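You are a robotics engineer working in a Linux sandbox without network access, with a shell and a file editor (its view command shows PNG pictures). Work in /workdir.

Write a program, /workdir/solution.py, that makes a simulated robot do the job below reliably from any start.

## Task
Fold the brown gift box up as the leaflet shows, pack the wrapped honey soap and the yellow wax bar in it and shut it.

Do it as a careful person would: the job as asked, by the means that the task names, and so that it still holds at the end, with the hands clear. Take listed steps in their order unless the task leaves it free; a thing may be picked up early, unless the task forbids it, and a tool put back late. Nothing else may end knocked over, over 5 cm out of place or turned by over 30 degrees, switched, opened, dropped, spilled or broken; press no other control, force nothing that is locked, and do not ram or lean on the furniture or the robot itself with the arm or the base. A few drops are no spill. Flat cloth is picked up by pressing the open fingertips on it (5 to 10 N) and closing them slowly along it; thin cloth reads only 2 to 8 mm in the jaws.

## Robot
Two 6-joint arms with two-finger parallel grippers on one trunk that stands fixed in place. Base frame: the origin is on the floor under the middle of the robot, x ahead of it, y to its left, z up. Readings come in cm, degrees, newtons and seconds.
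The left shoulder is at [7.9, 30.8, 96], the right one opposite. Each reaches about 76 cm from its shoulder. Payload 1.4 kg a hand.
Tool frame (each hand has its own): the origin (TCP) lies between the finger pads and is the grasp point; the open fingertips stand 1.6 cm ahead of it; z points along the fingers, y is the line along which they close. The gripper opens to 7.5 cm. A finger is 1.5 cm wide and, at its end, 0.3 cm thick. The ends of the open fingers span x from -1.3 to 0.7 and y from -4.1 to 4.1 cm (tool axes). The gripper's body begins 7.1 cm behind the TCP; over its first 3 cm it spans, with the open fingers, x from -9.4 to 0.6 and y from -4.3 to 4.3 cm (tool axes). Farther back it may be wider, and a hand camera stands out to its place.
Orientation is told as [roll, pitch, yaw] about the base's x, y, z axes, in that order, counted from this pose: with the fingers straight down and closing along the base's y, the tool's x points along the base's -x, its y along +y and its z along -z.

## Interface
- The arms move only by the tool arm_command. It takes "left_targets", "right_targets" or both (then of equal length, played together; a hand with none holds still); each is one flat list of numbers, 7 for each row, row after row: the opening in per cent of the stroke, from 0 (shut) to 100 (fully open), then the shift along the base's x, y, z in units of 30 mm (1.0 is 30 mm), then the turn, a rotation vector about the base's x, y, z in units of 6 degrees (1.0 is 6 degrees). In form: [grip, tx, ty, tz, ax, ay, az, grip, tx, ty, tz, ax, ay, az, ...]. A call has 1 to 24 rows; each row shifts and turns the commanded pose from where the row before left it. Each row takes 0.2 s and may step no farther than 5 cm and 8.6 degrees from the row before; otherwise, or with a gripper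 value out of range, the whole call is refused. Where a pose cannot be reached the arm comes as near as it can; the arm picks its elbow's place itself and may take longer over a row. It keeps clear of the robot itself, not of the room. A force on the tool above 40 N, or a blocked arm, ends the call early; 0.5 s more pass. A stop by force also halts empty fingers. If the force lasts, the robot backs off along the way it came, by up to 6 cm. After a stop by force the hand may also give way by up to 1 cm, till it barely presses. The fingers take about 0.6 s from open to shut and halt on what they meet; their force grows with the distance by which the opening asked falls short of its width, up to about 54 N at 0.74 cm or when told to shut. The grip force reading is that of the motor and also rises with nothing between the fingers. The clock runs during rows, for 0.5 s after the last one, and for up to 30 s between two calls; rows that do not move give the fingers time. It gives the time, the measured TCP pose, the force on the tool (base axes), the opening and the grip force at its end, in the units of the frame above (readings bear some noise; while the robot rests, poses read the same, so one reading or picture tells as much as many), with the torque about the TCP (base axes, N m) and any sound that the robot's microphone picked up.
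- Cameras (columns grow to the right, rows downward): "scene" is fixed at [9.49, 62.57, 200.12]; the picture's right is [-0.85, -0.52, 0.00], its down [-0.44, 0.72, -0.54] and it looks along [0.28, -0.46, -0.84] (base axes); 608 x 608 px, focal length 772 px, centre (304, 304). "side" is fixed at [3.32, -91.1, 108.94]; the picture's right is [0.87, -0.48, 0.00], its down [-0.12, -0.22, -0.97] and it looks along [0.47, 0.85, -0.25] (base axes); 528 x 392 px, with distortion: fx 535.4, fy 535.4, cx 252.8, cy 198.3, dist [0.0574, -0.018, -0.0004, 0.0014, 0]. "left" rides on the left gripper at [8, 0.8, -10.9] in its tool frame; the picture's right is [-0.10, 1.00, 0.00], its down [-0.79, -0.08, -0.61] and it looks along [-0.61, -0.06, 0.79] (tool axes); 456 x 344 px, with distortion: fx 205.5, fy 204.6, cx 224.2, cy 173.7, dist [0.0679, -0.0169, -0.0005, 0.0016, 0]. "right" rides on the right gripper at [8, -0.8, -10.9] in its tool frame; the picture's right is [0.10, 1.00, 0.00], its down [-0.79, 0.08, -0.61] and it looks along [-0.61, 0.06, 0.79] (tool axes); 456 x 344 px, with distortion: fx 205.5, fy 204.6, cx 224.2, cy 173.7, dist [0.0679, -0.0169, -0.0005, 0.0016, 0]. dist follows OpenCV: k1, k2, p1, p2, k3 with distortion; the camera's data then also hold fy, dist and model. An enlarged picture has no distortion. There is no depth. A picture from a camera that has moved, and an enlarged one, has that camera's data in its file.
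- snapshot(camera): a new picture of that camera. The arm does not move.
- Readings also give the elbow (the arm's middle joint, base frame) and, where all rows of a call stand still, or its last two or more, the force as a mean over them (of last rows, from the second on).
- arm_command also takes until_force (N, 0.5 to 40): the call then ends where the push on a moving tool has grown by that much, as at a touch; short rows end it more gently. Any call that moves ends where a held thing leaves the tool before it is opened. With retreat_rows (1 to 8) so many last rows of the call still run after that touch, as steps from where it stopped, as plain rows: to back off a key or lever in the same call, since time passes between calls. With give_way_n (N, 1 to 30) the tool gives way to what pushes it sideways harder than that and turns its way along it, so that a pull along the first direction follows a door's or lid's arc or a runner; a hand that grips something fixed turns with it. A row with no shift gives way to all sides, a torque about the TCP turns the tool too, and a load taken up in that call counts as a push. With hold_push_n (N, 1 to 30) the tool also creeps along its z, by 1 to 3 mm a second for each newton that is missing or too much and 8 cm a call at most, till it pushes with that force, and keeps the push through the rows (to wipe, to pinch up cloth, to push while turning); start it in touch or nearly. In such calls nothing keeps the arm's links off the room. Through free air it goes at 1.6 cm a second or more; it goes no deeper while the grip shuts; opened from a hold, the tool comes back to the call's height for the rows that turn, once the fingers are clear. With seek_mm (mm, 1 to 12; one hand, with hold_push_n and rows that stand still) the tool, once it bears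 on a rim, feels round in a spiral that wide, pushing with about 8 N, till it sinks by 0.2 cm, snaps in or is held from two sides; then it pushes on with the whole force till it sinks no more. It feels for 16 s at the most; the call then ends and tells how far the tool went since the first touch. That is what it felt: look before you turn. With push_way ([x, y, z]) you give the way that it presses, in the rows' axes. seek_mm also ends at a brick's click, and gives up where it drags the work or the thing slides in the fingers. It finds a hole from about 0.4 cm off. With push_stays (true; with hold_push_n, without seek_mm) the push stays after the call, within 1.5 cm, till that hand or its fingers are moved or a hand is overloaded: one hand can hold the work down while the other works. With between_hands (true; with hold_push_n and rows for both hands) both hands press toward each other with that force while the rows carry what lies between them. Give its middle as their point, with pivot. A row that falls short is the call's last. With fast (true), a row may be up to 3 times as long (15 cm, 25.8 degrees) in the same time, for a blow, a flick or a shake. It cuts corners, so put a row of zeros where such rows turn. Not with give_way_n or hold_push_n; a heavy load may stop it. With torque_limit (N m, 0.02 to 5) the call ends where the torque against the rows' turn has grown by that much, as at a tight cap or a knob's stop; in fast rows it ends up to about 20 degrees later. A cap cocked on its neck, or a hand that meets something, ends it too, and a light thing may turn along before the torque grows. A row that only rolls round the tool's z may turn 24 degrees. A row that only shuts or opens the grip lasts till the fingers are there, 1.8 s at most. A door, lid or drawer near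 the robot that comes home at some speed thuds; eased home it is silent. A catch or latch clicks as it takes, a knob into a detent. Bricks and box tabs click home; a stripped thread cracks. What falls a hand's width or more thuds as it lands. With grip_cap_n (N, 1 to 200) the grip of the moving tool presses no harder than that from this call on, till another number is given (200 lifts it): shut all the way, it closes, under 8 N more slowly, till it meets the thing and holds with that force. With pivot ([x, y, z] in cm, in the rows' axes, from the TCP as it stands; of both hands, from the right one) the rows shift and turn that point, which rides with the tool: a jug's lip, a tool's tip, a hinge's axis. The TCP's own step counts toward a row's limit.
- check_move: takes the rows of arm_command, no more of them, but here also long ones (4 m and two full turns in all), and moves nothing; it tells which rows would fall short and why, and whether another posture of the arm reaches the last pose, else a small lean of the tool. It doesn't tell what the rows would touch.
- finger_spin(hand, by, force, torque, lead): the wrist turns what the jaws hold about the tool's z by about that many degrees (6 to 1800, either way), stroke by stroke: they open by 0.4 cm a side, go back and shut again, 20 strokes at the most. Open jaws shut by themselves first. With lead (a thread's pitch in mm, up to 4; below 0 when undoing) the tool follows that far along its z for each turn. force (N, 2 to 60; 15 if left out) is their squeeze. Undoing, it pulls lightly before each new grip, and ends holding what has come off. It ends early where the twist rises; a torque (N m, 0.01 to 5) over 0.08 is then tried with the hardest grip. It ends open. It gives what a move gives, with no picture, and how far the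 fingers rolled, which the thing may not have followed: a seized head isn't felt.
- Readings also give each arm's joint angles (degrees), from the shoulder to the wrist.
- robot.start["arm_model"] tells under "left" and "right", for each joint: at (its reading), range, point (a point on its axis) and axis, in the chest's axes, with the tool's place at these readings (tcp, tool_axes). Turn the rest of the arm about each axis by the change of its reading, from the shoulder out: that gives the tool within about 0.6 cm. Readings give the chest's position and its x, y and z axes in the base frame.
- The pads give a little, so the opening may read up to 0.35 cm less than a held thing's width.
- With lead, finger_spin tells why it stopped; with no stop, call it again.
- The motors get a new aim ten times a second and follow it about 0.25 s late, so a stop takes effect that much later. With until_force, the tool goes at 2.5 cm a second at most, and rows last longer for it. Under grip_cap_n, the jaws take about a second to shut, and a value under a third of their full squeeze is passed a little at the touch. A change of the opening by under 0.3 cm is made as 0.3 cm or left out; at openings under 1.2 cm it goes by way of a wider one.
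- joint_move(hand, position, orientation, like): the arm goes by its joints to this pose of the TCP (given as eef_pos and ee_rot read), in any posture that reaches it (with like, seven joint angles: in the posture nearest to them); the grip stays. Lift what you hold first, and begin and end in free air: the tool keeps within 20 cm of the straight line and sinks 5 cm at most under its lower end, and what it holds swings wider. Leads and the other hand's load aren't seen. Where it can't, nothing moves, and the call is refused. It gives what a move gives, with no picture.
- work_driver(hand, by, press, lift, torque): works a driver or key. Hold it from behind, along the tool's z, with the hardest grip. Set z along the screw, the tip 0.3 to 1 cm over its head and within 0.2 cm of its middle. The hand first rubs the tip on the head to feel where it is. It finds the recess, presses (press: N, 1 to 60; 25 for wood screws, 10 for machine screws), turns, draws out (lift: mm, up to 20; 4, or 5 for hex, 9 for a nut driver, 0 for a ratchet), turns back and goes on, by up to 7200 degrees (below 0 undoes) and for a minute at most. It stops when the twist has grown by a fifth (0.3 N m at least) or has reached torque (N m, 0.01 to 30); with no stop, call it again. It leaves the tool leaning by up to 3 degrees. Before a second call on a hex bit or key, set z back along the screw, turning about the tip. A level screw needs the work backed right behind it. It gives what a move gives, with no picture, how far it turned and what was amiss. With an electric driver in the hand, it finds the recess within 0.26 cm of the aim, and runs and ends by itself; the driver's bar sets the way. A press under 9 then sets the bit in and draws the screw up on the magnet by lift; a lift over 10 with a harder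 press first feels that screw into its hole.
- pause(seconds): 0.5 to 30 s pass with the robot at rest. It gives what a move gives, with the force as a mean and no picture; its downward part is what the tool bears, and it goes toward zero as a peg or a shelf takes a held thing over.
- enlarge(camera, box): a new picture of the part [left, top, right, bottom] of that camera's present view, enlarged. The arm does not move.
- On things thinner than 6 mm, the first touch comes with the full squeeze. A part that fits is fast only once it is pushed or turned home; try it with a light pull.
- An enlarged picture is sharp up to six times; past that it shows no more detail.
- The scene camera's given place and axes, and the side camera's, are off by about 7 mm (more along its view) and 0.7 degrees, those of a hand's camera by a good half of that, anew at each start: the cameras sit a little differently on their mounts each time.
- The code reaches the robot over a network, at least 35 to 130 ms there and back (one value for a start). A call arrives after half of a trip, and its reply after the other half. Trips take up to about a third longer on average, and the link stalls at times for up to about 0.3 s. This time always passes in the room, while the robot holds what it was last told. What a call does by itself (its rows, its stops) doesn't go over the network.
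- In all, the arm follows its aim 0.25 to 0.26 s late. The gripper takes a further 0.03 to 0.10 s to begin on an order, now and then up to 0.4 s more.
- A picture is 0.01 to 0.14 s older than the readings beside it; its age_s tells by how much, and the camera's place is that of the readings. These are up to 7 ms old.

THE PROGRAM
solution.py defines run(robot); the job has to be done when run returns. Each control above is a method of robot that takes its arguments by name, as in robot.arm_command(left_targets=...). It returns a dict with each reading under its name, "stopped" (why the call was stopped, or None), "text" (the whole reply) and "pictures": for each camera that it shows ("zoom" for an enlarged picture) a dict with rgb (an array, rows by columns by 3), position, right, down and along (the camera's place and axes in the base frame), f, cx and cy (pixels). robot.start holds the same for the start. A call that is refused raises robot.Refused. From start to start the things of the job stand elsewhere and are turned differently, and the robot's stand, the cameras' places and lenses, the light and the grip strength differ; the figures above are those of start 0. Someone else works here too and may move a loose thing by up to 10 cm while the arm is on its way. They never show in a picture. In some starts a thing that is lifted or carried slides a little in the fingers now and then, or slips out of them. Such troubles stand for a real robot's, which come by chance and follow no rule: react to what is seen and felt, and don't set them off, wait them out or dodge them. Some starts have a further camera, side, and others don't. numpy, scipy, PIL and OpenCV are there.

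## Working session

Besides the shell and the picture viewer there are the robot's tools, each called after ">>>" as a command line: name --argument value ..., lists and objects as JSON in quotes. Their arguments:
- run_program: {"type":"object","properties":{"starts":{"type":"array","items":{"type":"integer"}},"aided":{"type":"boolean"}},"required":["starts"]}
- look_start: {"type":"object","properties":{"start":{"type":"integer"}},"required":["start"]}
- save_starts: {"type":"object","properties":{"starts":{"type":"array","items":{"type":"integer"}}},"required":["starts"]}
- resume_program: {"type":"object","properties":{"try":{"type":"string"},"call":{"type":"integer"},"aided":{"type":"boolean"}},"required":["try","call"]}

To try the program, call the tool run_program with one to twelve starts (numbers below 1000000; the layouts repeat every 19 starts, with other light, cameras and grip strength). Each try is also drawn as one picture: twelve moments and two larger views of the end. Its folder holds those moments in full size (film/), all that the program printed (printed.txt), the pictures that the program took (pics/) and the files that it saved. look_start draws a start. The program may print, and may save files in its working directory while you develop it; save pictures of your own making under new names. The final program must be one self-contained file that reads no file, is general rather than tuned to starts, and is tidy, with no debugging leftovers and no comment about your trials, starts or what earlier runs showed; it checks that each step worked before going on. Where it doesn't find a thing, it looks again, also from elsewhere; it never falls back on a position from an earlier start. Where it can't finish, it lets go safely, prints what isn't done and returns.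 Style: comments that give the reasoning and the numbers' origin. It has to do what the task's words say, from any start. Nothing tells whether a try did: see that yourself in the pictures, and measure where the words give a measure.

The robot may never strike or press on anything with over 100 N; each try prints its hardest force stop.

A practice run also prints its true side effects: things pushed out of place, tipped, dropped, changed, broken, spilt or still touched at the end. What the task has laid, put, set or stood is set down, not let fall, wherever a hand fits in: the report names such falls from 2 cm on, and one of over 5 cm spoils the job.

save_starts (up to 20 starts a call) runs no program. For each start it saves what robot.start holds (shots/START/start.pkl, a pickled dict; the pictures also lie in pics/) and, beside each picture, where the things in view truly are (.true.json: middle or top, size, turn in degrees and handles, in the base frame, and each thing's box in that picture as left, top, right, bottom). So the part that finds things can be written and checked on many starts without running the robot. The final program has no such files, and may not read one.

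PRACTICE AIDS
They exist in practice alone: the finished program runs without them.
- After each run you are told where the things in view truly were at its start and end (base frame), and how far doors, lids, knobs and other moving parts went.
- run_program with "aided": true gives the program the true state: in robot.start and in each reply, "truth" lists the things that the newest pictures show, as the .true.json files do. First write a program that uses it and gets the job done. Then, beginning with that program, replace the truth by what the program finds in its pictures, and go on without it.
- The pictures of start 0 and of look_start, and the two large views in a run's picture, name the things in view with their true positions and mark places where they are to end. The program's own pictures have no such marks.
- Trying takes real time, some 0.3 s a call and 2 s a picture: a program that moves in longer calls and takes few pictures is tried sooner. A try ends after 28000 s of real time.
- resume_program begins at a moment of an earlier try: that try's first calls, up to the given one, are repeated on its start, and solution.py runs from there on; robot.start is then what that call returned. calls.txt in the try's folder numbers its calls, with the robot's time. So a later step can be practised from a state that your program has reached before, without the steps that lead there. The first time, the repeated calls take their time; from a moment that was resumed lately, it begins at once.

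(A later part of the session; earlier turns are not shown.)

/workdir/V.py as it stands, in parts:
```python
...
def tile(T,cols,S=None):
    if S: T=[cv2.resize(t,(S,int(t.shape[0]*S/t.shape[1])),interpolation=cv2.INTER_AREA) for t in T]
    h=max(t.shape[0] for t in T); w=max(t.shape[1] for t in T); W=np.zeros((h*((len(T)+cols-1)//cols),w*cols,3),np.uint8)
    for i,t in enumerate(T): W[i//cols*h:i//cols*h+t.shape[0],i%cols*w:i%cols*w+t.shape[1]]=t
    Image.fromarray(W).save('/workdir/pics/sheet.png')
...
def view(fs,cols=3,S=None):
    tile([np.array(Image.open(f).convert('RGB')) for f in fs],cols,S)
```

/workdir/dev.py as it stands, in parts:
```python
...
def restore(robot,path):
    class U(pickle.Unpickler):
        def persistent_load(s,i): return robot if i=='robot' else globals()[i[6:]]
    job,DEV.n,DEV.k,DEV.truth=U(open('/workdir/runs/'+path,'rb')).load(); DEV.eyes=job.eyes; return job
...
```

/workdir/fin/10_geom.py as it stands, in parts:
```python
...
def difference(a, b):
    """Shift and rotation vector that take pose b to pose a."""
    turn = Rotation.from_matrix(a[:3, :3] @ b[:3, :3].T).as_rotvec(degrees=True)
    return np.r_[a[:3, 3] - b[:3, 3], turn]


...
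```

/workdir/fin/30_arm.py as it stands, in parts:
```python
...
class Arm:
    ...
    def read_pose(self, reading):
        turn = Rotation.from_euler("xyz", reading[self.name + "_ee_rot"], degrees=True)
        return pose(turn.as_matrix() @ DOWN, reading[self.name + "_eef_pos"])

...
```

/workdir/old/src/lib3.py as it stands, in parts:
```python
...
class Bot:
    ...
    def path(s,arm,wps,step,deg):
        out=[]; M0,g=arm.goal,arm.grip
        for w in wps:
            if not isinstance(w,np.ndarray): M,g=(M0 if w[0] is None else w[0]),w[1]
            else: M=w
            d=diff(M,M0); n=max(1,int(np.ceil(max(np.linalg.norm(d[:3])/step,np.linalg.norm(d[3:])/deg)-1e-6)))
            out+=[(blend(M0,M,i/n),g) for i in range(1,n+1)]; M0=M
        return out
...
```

>>> resume_program --try "071_start1" --call 432 --aided true

```text
start 1: the program ran to its end; ended at 1129 s after 259 calls; force stops 0; side effects: none; picture: runs/073_start1/film.png
truly, at the start (base frame, cm): brown gift box middle [35.6, -8.9, 74.1], turned -98.0 degrees; wrapped honey soap middle [48.4, 18.2, 75.0], turned 131.0 degrees; brown gift box inside top [36.0, -9.0, 74.3], turned -98.0 degrees; yellow wax bar middle [48.1, -35.0, 74.8], turned -161.0 degrees; brown gift box right inner wall middle [33.0, -28.2, 74.1], turned to 0.0 degrees (shut 90.0, open 0.0); brown gift box left inner wall middle [38.2, 10.3, 74.1], turned to 0.0 degrees (shut 90.0, open 0.0); brown gift box right wall top middle [33.4, -24.8, 74.1], turned to 0.0 degrees (shut 90.0, open 0.0); brown gift box left wall top middle [37.7, 6.9, 74.1], turned to 0.0 degrees (shut 90.0, open 0.0); brown gift box right outer wall middle [33.9, -21.3, 74.1], turned to -0.0 degrees (shut 90.0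, open 0.0); brown gift box left front ear middle [28.8, 3.5, 74.1], turned to -0.0 degrees (shut 90.0, open 0.0); brown gift box right front ear middle [25.7, -19.1, 74.1], turned to -0.0 degrees (shut 90.0, open 0.0); brown gift box right back ear middle [42.4, -21.3, 74.1], turned to 0.0 degrees (shut 90.0, open 0.0); brown gift box left outer wall middle [37.3, 3.5, 74.1], turned to -0.0 degrees (shut 90.0, open 0.0)
truly, at the end (base frame, cm): brown gift box middle [36.0, 1.2, 74.1], turned -90.0 degrees; wrapped honey soap middle [38.0, -12.5, 75.0], turned 180.0 degrees; brown gift box inside top [36.4, 1.2, 74.3], turned -90.0 degrees; yellow wax bar middle [39.8, -39.0, 74.8], turned 179.0 degrees; brown gift box left wall top middle [36.0, 10.2, 80.5], turned to 83.6 degrees (shut 90.0, open 0.0); brown gift box left outer wall middle [36.0, 10.5, 77.3], turned to 89.6 degrees (shut 90.0, open 0.0); brown gift box left front ear middle [32.9, 10.2, 77.2], turned to 89.5 degrees (shut 90.0, open 0.0); brown gift box left inner wall middle [36.0, 9.8, 77.4], turned to 95.7 degrees (shut 90.0, open 0.0); brown gift box left back ear middle [38.9, 10.2, 77.1], turned to 89.5 degrees (shut 90.0, open 0.0); brown gift box left lid wing middle [36.1, 9.0, 77.9], turned to 100.7 degrees (shut 90.0, open 0.0); brown gift box right wall top middle [36.1, -7.8, 80.5], turned to 82.7 degrees (shut 90.0, open 0.0); brown gift box right outer wall middle [36.1, -8.2, 77.3], turned to 89.6 degrees (shut 90.0, open 0.0); brown gift box right front ear middle [33.0, -7.8, 77.2], turned to 89.5 degrees (shut 90.0, open 0.0); brown gift box right inner wall middle [36.1, -7.4, 77.4], turned to 96.6 degrees (shut 90.0, open 0.0); brown gift box right back ear middle [39.0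, -7.8, 77.1], turned to 89.5 degrees (shut 90.0, open 0.0); brown gift box right lid wing middle [36.2, -6.5, 78.0], turned to 102.2 degrees (shut 90.0, open 0.0)
truly, parts that move: brown gift box right inner wall turns from 90 (shut) to 0 (open) degrees: 0 at the start, -0.1 to 110.8 on the way, 96.6 at the end; brown gift box left inner wall turns from 90 (shut) to 0 (open) degrees: 0 at the start, -0.1 to 107.6 on the way, 95.7 at the end; brown gift box right wall top turns from 90 (shut) to 0 (open) degrees: 0 at the start, -0.1 to 90.8 on the way, 82.7 at the end; brown gift box left wall top turns from 90 (shut) to 0 (open) degrees: 0 at the start, 0 to 99.1 on the way, 83.6 at the end; brown gift box right outer wall turns from 90 (shut) to 0 (open) degrees: -0 at the start, -0.2 to 90.4 on the way, 89.6 at the end; brown gift box left front ear turns from 90 (shut) to 0 (open) degrees: -0 at the start, -6.3 to 145.2 on the way, 89.5 at the end; brown gift box right front ear turns from 90 (shut) to 0 (open) degrees: -0 at the start, -6.3 to 150.2 on the way, 89.5 at the end; brown gift box right back ear turns from 90 (shut) to 0 (open) degrees: 0 at the start, -11.8 to 141 on the way, 89.5 at the end
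```

```bash
cd /workdir; cat runs/073_start1/log.txt | cut -c1-190; ls runs/073_start1
```

```text
bar79 c435 soap l q0.85 at 40.3 39.2 1.0 -1 (err 0.4 0.8 0.0 0)
PEEK held 446 37.9 -0.4 -90.0 0.0 front=90 back=89 tuck=18 Rin=96 Lfrea=90 Lbaea=90 Lou=90 Lto=83 Lin=96
PEEK over 451 37.9 -0.4 -90.0 0.0 front=90 back=89 tuck=18 Rto=83 Rin=96 Lfrea=90 Lbaea=90 Lou=90 Lto=83 Lin=96
bar80 c457 soap l q0.77 at 40.1 2.6 1.3 1 (err 1.6 0.4 0.0 2)
bar81 c457 soap l q0.00 at 48.2 6.6 1.0 -40 (err 9.7 4.4 -0.2 -39)
fit82 c461 lrs q0.98/613 box 38.2 0.1 -90 (err 0.3 0.5 -0)
packed False -2.5 1.9 1.3
bar83 c464 soap l q1.00 at 39.2 2.6 1.3 -1 (err 0.7 0.4 -0.1 0)
PEEK held 475 35.4 15.9 -104.0 0.0 front=90 back=89 Rfrea=90 Rou=90 Rin=96 Lfrea=90 Lbaea=90 Lou=90 Lto=83 Lin=96
PEEK over 480 36.6 14.6 -94.0 3.0 front=90 back=89 tuck=18 Rfrea=90 Rbaea=90 Rou=90 Rto=83 Rin=96 Lto=83 Lin=96
bar84 c486 soap l q0.00 at 38.4 2.8 1.3 -0 (err 0.3 0.5 0.3 0)
bar85 c491 soap l q0.92 at 38.1 3.3 1.3 11 (err 0.0 1.0 0.3 11)
fit86 c497 lrs q0.05/621 box 38.2 0.2 -90 (err -0.6 -22.0 3)
fit87 c497 lrs q0.93/692 box 39.0 22.7 -93 (err 0.2 0.5 0)
packed False 19.4 0.1 1.3
bar88 c500 wax  r q1.00 at 40.3 -38.9 0.8 0 (err 0.4 0.1 0.0 1)
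bar89 c512 wax  r q0.99 at 39.9 -38.9 0.8 -1 (err 0.4 0.2 0.0 -0)
packed False 61.5 4.0 0.8
bar90 c516 wax  r q1.00 at 39.9 -38.9 0.8 0 (err 0.4 0.2 0.0 1)
bar91 c528 wax  r q1.00 at 40.2 -38.9 0.8 -1 (err 0.4 0.1 0.0 -0)
packed False 61.4 4.3 0.8
MARK packed call 529 t 850.40 cpu 3
fit92 c542 lrs q0.85/351 box 37.8 0.4 -90 (err 0.1 0.5 0 tilt 1)
fit93 c546 lrs q0.79/337 box 38.0 0.3 -90 (err 0.3 0.4 0)
  lag 549 r 12.1 5.9 11.1 | 0.4 0.8 0.1
  lag 556 r 5.2 3.3 11.1 | -0.4 -0.6 -0.4
  lag 557 r 4.4 4.6 11.1 | -0.3 -0.7 -0.2
fit94 c569 lrs q0.92/611 box 37.9 0.3 -90 (err 0.2 0.4 -0) Rwi=101[103]
fit95 c579 lrs q0.79/372 box 37.7 0.3 -90 (err 0.2 0.4 0)
  lag 581 l -12.1 5.8 11.1 | -0.4 0.6 0.1
  lag 588 l -5.2 3.1 11.2 | 0.3 -0.6 -0.4
  lag 589 l -4.4 4.5 11.1 | 0.3 -0.6 -0.2
fit96 c601 lrs q0.92/597 box 37.8 0.3 -90 (err 0.2 0.5 -0) Lwi=101[101]
MARK wings call 601 t 977.30 cpu 6
fit97 c611 lrs q0.84/366 box 37.6 0.3 -90 (err 0.1 0.5 -0)
fit98 c628 lrs q0.89/592 box 37.7 0.3 -90 (err 0.2 0.5 -0) lid=5 tuck=45
MARK tuck call 628 t 1028.60 cpu 8
  lag 638 l -0.0 -0.3 14.7 | 0.1 -0.7 -0.3
PEEK folded 641 37.5 -0.2 -91.0 0.0 front=90 back=91 lid=5 tuck=115 Rfrea=90 Rbaea=90 Rou=90 Rto=83 Rin=97 Rwi=102 Lbaea=90 Lwi=101
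PEEK lid22 646 37.5 -0.2 -91.0 0.0 front=90 back=91 lid=16 tuck=115 Rfrea=90 Rbaea=90 Rou=90 Rto=83 Rin=97 Rwi=102 Lbaea=90 Lwi=101
  lag 647 l -0.0 -2.4 11.9 | 0.0 -0.1 -0.8
PEEK lid35 650 37.5 -0.2 -91.0 0.0 back=91 lid=25 tuck=115 Rfrea=90 Rbaea=90 Rou=90 Rto=83 Rin=97 Rwi=102 Lbaea=90 Lto=84 Lwi=101
PEEK lid46 654 37.5 -0.2 -91.0 0.0 front=90 back=91 lid=41 tuck=115 Rbaea=90 Rou=90 Rto=83 Rin=97 Rwi=102 Lbaea=90 Lto=84 Lwi=101
PEEK lid55 658 37.6 -0.2 -91.0 0.0 front=90 back=91 lid=54 tuck=112 Rbaea=90 Rou=90 Rto=83 Rin=97 Rwi=102 Lto=84 Lin=96 Lwi=101
PEEK lid62 662 37.7 -0.2 -91.0 0.0 front=90 back=91 lid=61 tuck=115 Rbaea=90 Rou=90 Rto=83 Rin=97 Rwi=102 Lto=84 Lin=96 Lwi=101
PEEK lid68 666 37.7 -0.2 -91.0 0.0 front=90 back=91 lid=62 tuck=115 Rbaea=90 Rou=90 Rto=83 Rin=97 Rwi=102 Lto=84 Lin=96 Lwi=101
  >> 668 stopped in row 5 (left hand): the held thing left the tool; the commanded pose is now the measured one
PEEK opened 672 36.0 1.2 -90.0 0.0 front=89 back=91 lid=86 tuck=93 Rbaea=90 Rou=90 Rto=83 Rin=97 Rwi=102 Lfrea=90 Lto=84 Lwi=101
  lag 673 l -0.0 -0.7 8.5 | 1.0 1.2 1.2
  lag 674 l -0.0 -0.9 7.7 | 1.0 1.0 0.9
  lag 675 l -0.0 -1.0 7.0 | 1.1 0.8 0.1
PEEK pressed 678 36.0 1.2 -90.0 0.0 front=89 back=91 lid=92 tuck=88 Rbaea=90 Rou=90 Rto=83 Rin=97 Rwi=102 Lfrea=90 Lto=84 Lwi=101
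fit99 c687 lrs q0.95/610 box 36.3 1.6 -90 (err 0.3 0.4 0) lid=86 tuck=89 Rwi=92[102] Lwi=92[101]
PEEK end 691 36.0 1.2 -90.0 0.0 Rfrea=90 Rbaea=90 Rou=90 Rto=83 Rin=97 Rwi=102 Lfrea=90 Lbaea=90 Lou=90 Lto=84 Lin=96 Lwi=101
MARK shut call 691 t 1129.20 cpu 10
END calls 691 cpu 10
bar079.jpg
bar080.jpg
bar081.jpg
bar083.jpg
bar084.jpg
bar085.jpg
bar088.jpg
bar089.jpg
bar090.jpg
bar091.jpg
calls.txt
film
film.png
fit082.jpg
fit086.jpg
fit087.jpg
fit092.jpg
fit093.jpg
fit094.jpg
fit095.jpg
fit096.jpg
fit097.jpg
fit098.jpg
fit099.jpg
log.txt
peek0446_held.jpg
peek0451_over.jpg
peek0475_held.jpg
peek0480_over.jpg
peek0641_folded.jpg
peek0646_lid22.jpg
peek0650_lid35.jpg
peek0654_lid46.jpg
peek0658_lid55.jpg
peek0662_lid62.jpg
peek0666_lid68.jpg
peek0672_opened.jpg
peek0678_pressed.jpg
peek0691_end.jpg
pics
printed.txt
solution.py
state_packed.key
state_packed.pkl
state_shut.key
state_shut.pkl
state_tuck.key
state_tuck.pkl
state_wings.key
state_wings.pkl
```

View /workdir/runs/073_start1/film.png

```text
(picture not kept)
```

```bash
cd /workdir; cat V.py; python3 -c "
from V import view
d='runs/073_start1/'
view([d+f for f in ['peek0446_held.jpg','peek0451_over.jpg','fit082.jpg']],1)"; python3 -c "
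import cv2,numpy as np
d='/workdir/runs/073_start1/'
cv2.imwrite('/workdir/pics/bars.png',np.hstack([cv2.imread(d+'bar%03d.jpg'%i) for i in (79,80,81,83,84,85)]))"
```

```text
import glob,pickle,json,time,os
from PIL import Image
for f in sorted(glob.glob('/workdir/fin/*.py'))+['/workdir/dev.py']: exec(compile(open(f).read(),f,'exec'))
np.set_printoptions(precision=2,suppress=True,linewidth=170)
def rundir(run='last'): return sorted(glob.glob('/workdir/runs/*'))[-1] if run=='last' else sorted(glob.glob('/workdir/runs/%s*'%run))[-1]
def tile(T,cols,S=None):
    if S: T=[cv2.resize(t,(S,int(t.shape[0]*S/t.shape[1])),interpolation=cv2.INTER_AREA) for t in T]
    h=max(t.shape[0] for t in T); w=max(t.shape[1] for t in T); W=np.zeros((h*((len(T)+cols-1)//cols),w*cols,3),np.uint8)
    for i,t in enumerate(T): W[i//cols*h:i//cols*h+t.shape[0],i%cols*w:i%cols*w+t.shape[1]]=t
    Image.fromarray(W).save('/workdir/pics/sheet.png')
def shot(s): return pickle.load(open('/workdir/shots/%d/start.pkl'%s,'rb'))
def shot_truth(s):
    tr={}
    for f in glob.glob(f'/workdir/shots/{s}/pics/*.true.json'):
        for t in json.load(open(f))['things']: tr[t['name']]=t
    return tr
def load_pics(path):
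    out=[]
    for d in pickle.load(open(path,'rb')):
        p=Picture(d['camera'],d,lambda e:d['eye'],None); p.clear=np.unpackbits(d['clear'])[:p.light.size].reshape(p.light.shape); p.balance(d['cloth']); out.append(p)
    return out
def view(fs,cols=3,S=None):
    tile([np.array(Image.open(f).convert('RGB')) for f in fs],cols,S)
```

View /workdir/pics/sheet.png

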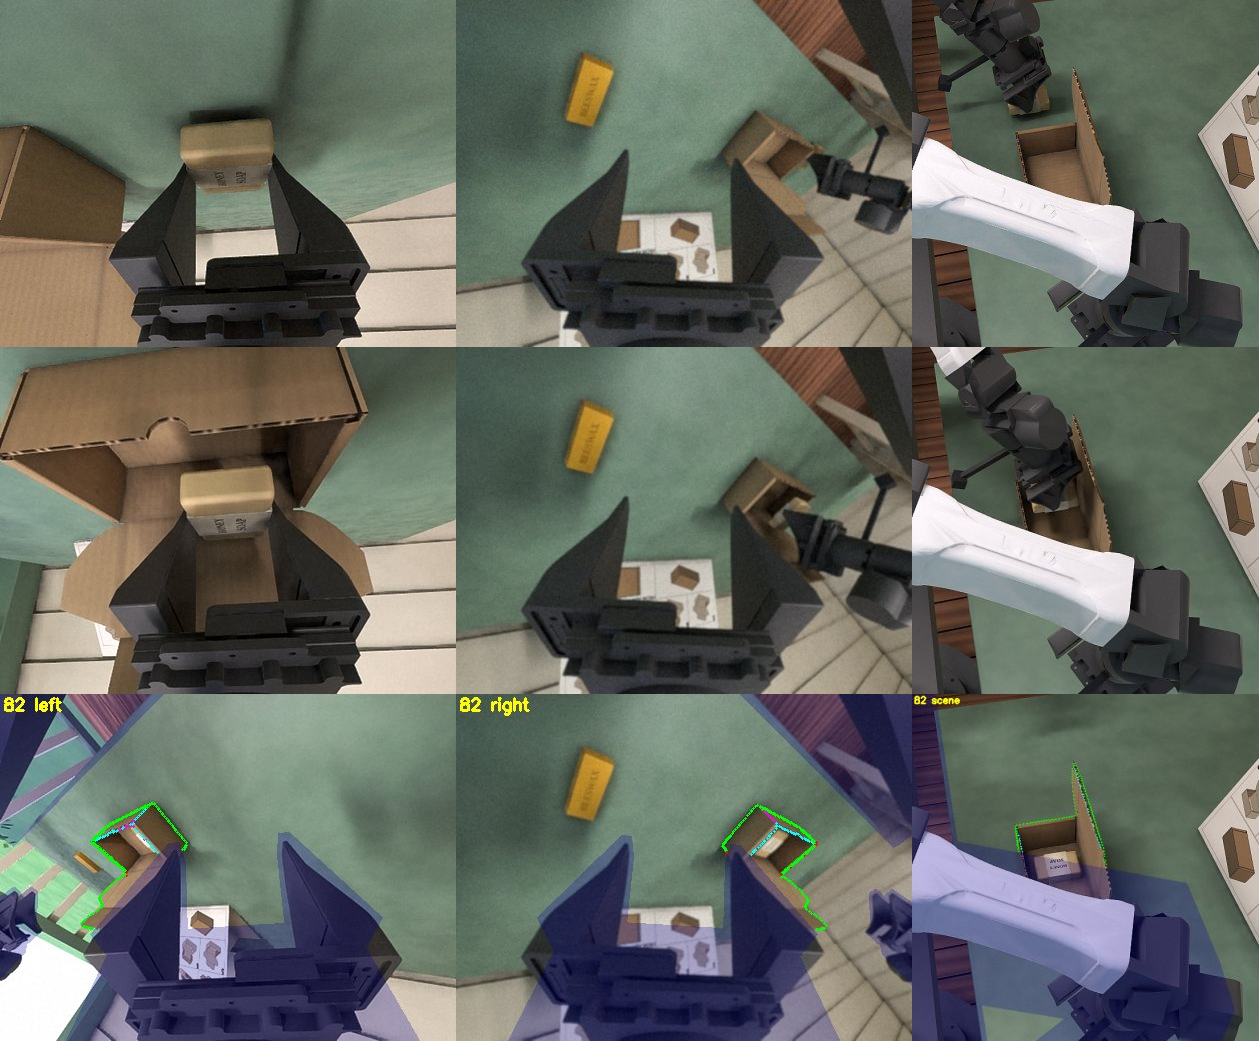

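View /workdir/pics/bars.png

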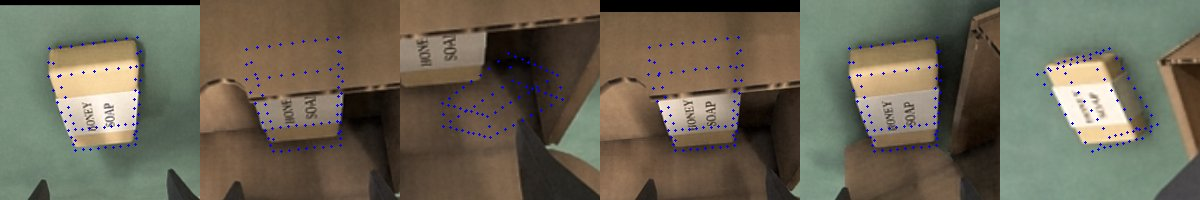

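```bash
cd /workdir; python3 -c "
from V import *
d='runs/073_start1/'
T=[]
for f in ['peek0641_folded','peek0654_lid46','peek0662_lid62','peek0666_lid68','peek0672_opened','peek0678_pressed']:
    im=np.array(Image.open(d+f+'.jpg')); T.append(np.hstack([im[60:300,110:350],im[60:300,560:860]]))
tile(T,2)"
```

```text
(no output)
```

View /workdir/pics/sheet.png

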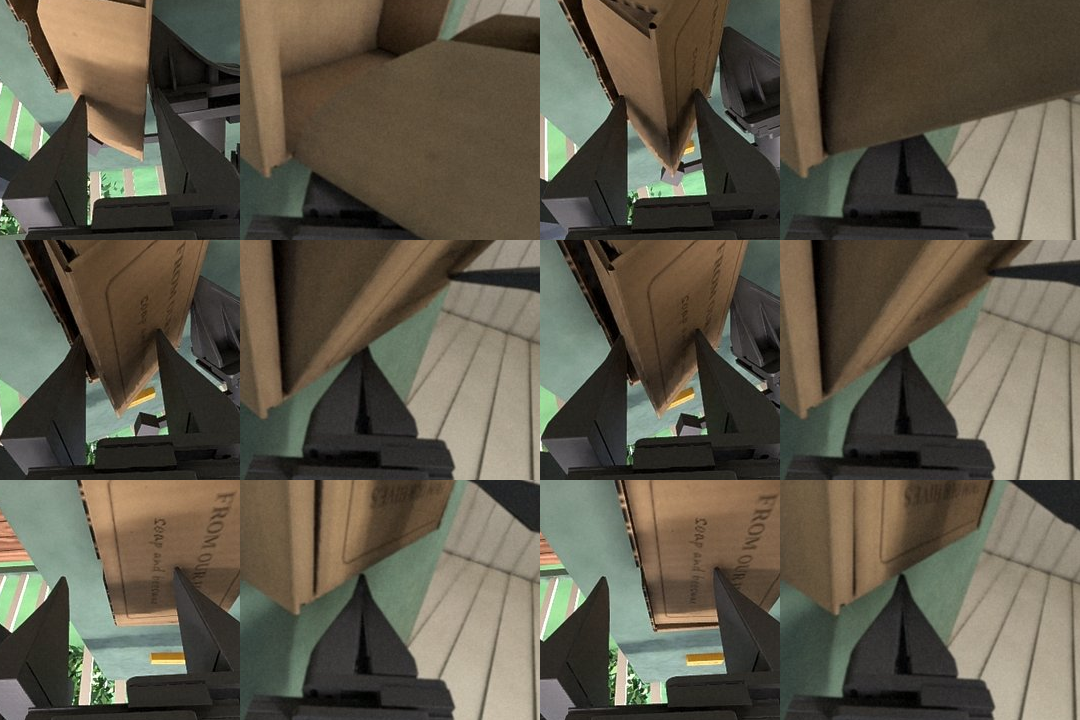

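```bash
cd /workdir; cat > /tmp/a.py <<'E'
import sys; sys.path.insert(0,'/workdir')
from V import *
import V
class Job: pass
V.Job=Job
for n in ('tuck','shut'):
    job=restore(None,'073_start1/state_%s.pkl'%n)
    for a in job.hands.arms:
        print(n,a.name,difference(a.aim.command,a.read_pose(job.hands.reading)))
E
python3 /tmp/a.py; sed -n 660,676p runs/073_start1/calls.txt; grep -h "left the tool" runs/0[67]*/log.txt | head -20
```

```text
tuck left [-0.16  0.14 -0.27  0.17  0.42  0.19]
tuck right [-0.06 -0.28 -0.06 -0.3   0.15 -0.67]
shut left [ 0.49 -0.35  0.47  0.81 -0.84  0.01]
shut right [ 0.03 -0.09  0.11 -0.11 -0.46  0.33]
660 1059.0 s enlarge
661 1059.1 s enlarge
662 1059.2 s enlarge
663 1060.6 s arm_command
664 1060.7 s enlarge
665 1060.8 s enlarge
666 1060.8 s enlarge
667 1061.7 s arm_command
668 1063.5 s arm_command
669 1065.1 s arm_command
670 1065.2 s enlarge
671 1065.2 s enlarge
672 1065.3 s enlarge
673 1066.4 s arm_command
674 1067.4 s arm_command
675 1068.3 s arm_command
676 1068.4 s enlarge
  >> 422 stopped in row 1 (left hand): the held thing left the tool; the commanded pose is now the measured one
  >> 668 stopped in row 5 (left hand): the held thing left the tool; the commanded pose is now the measured one
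```

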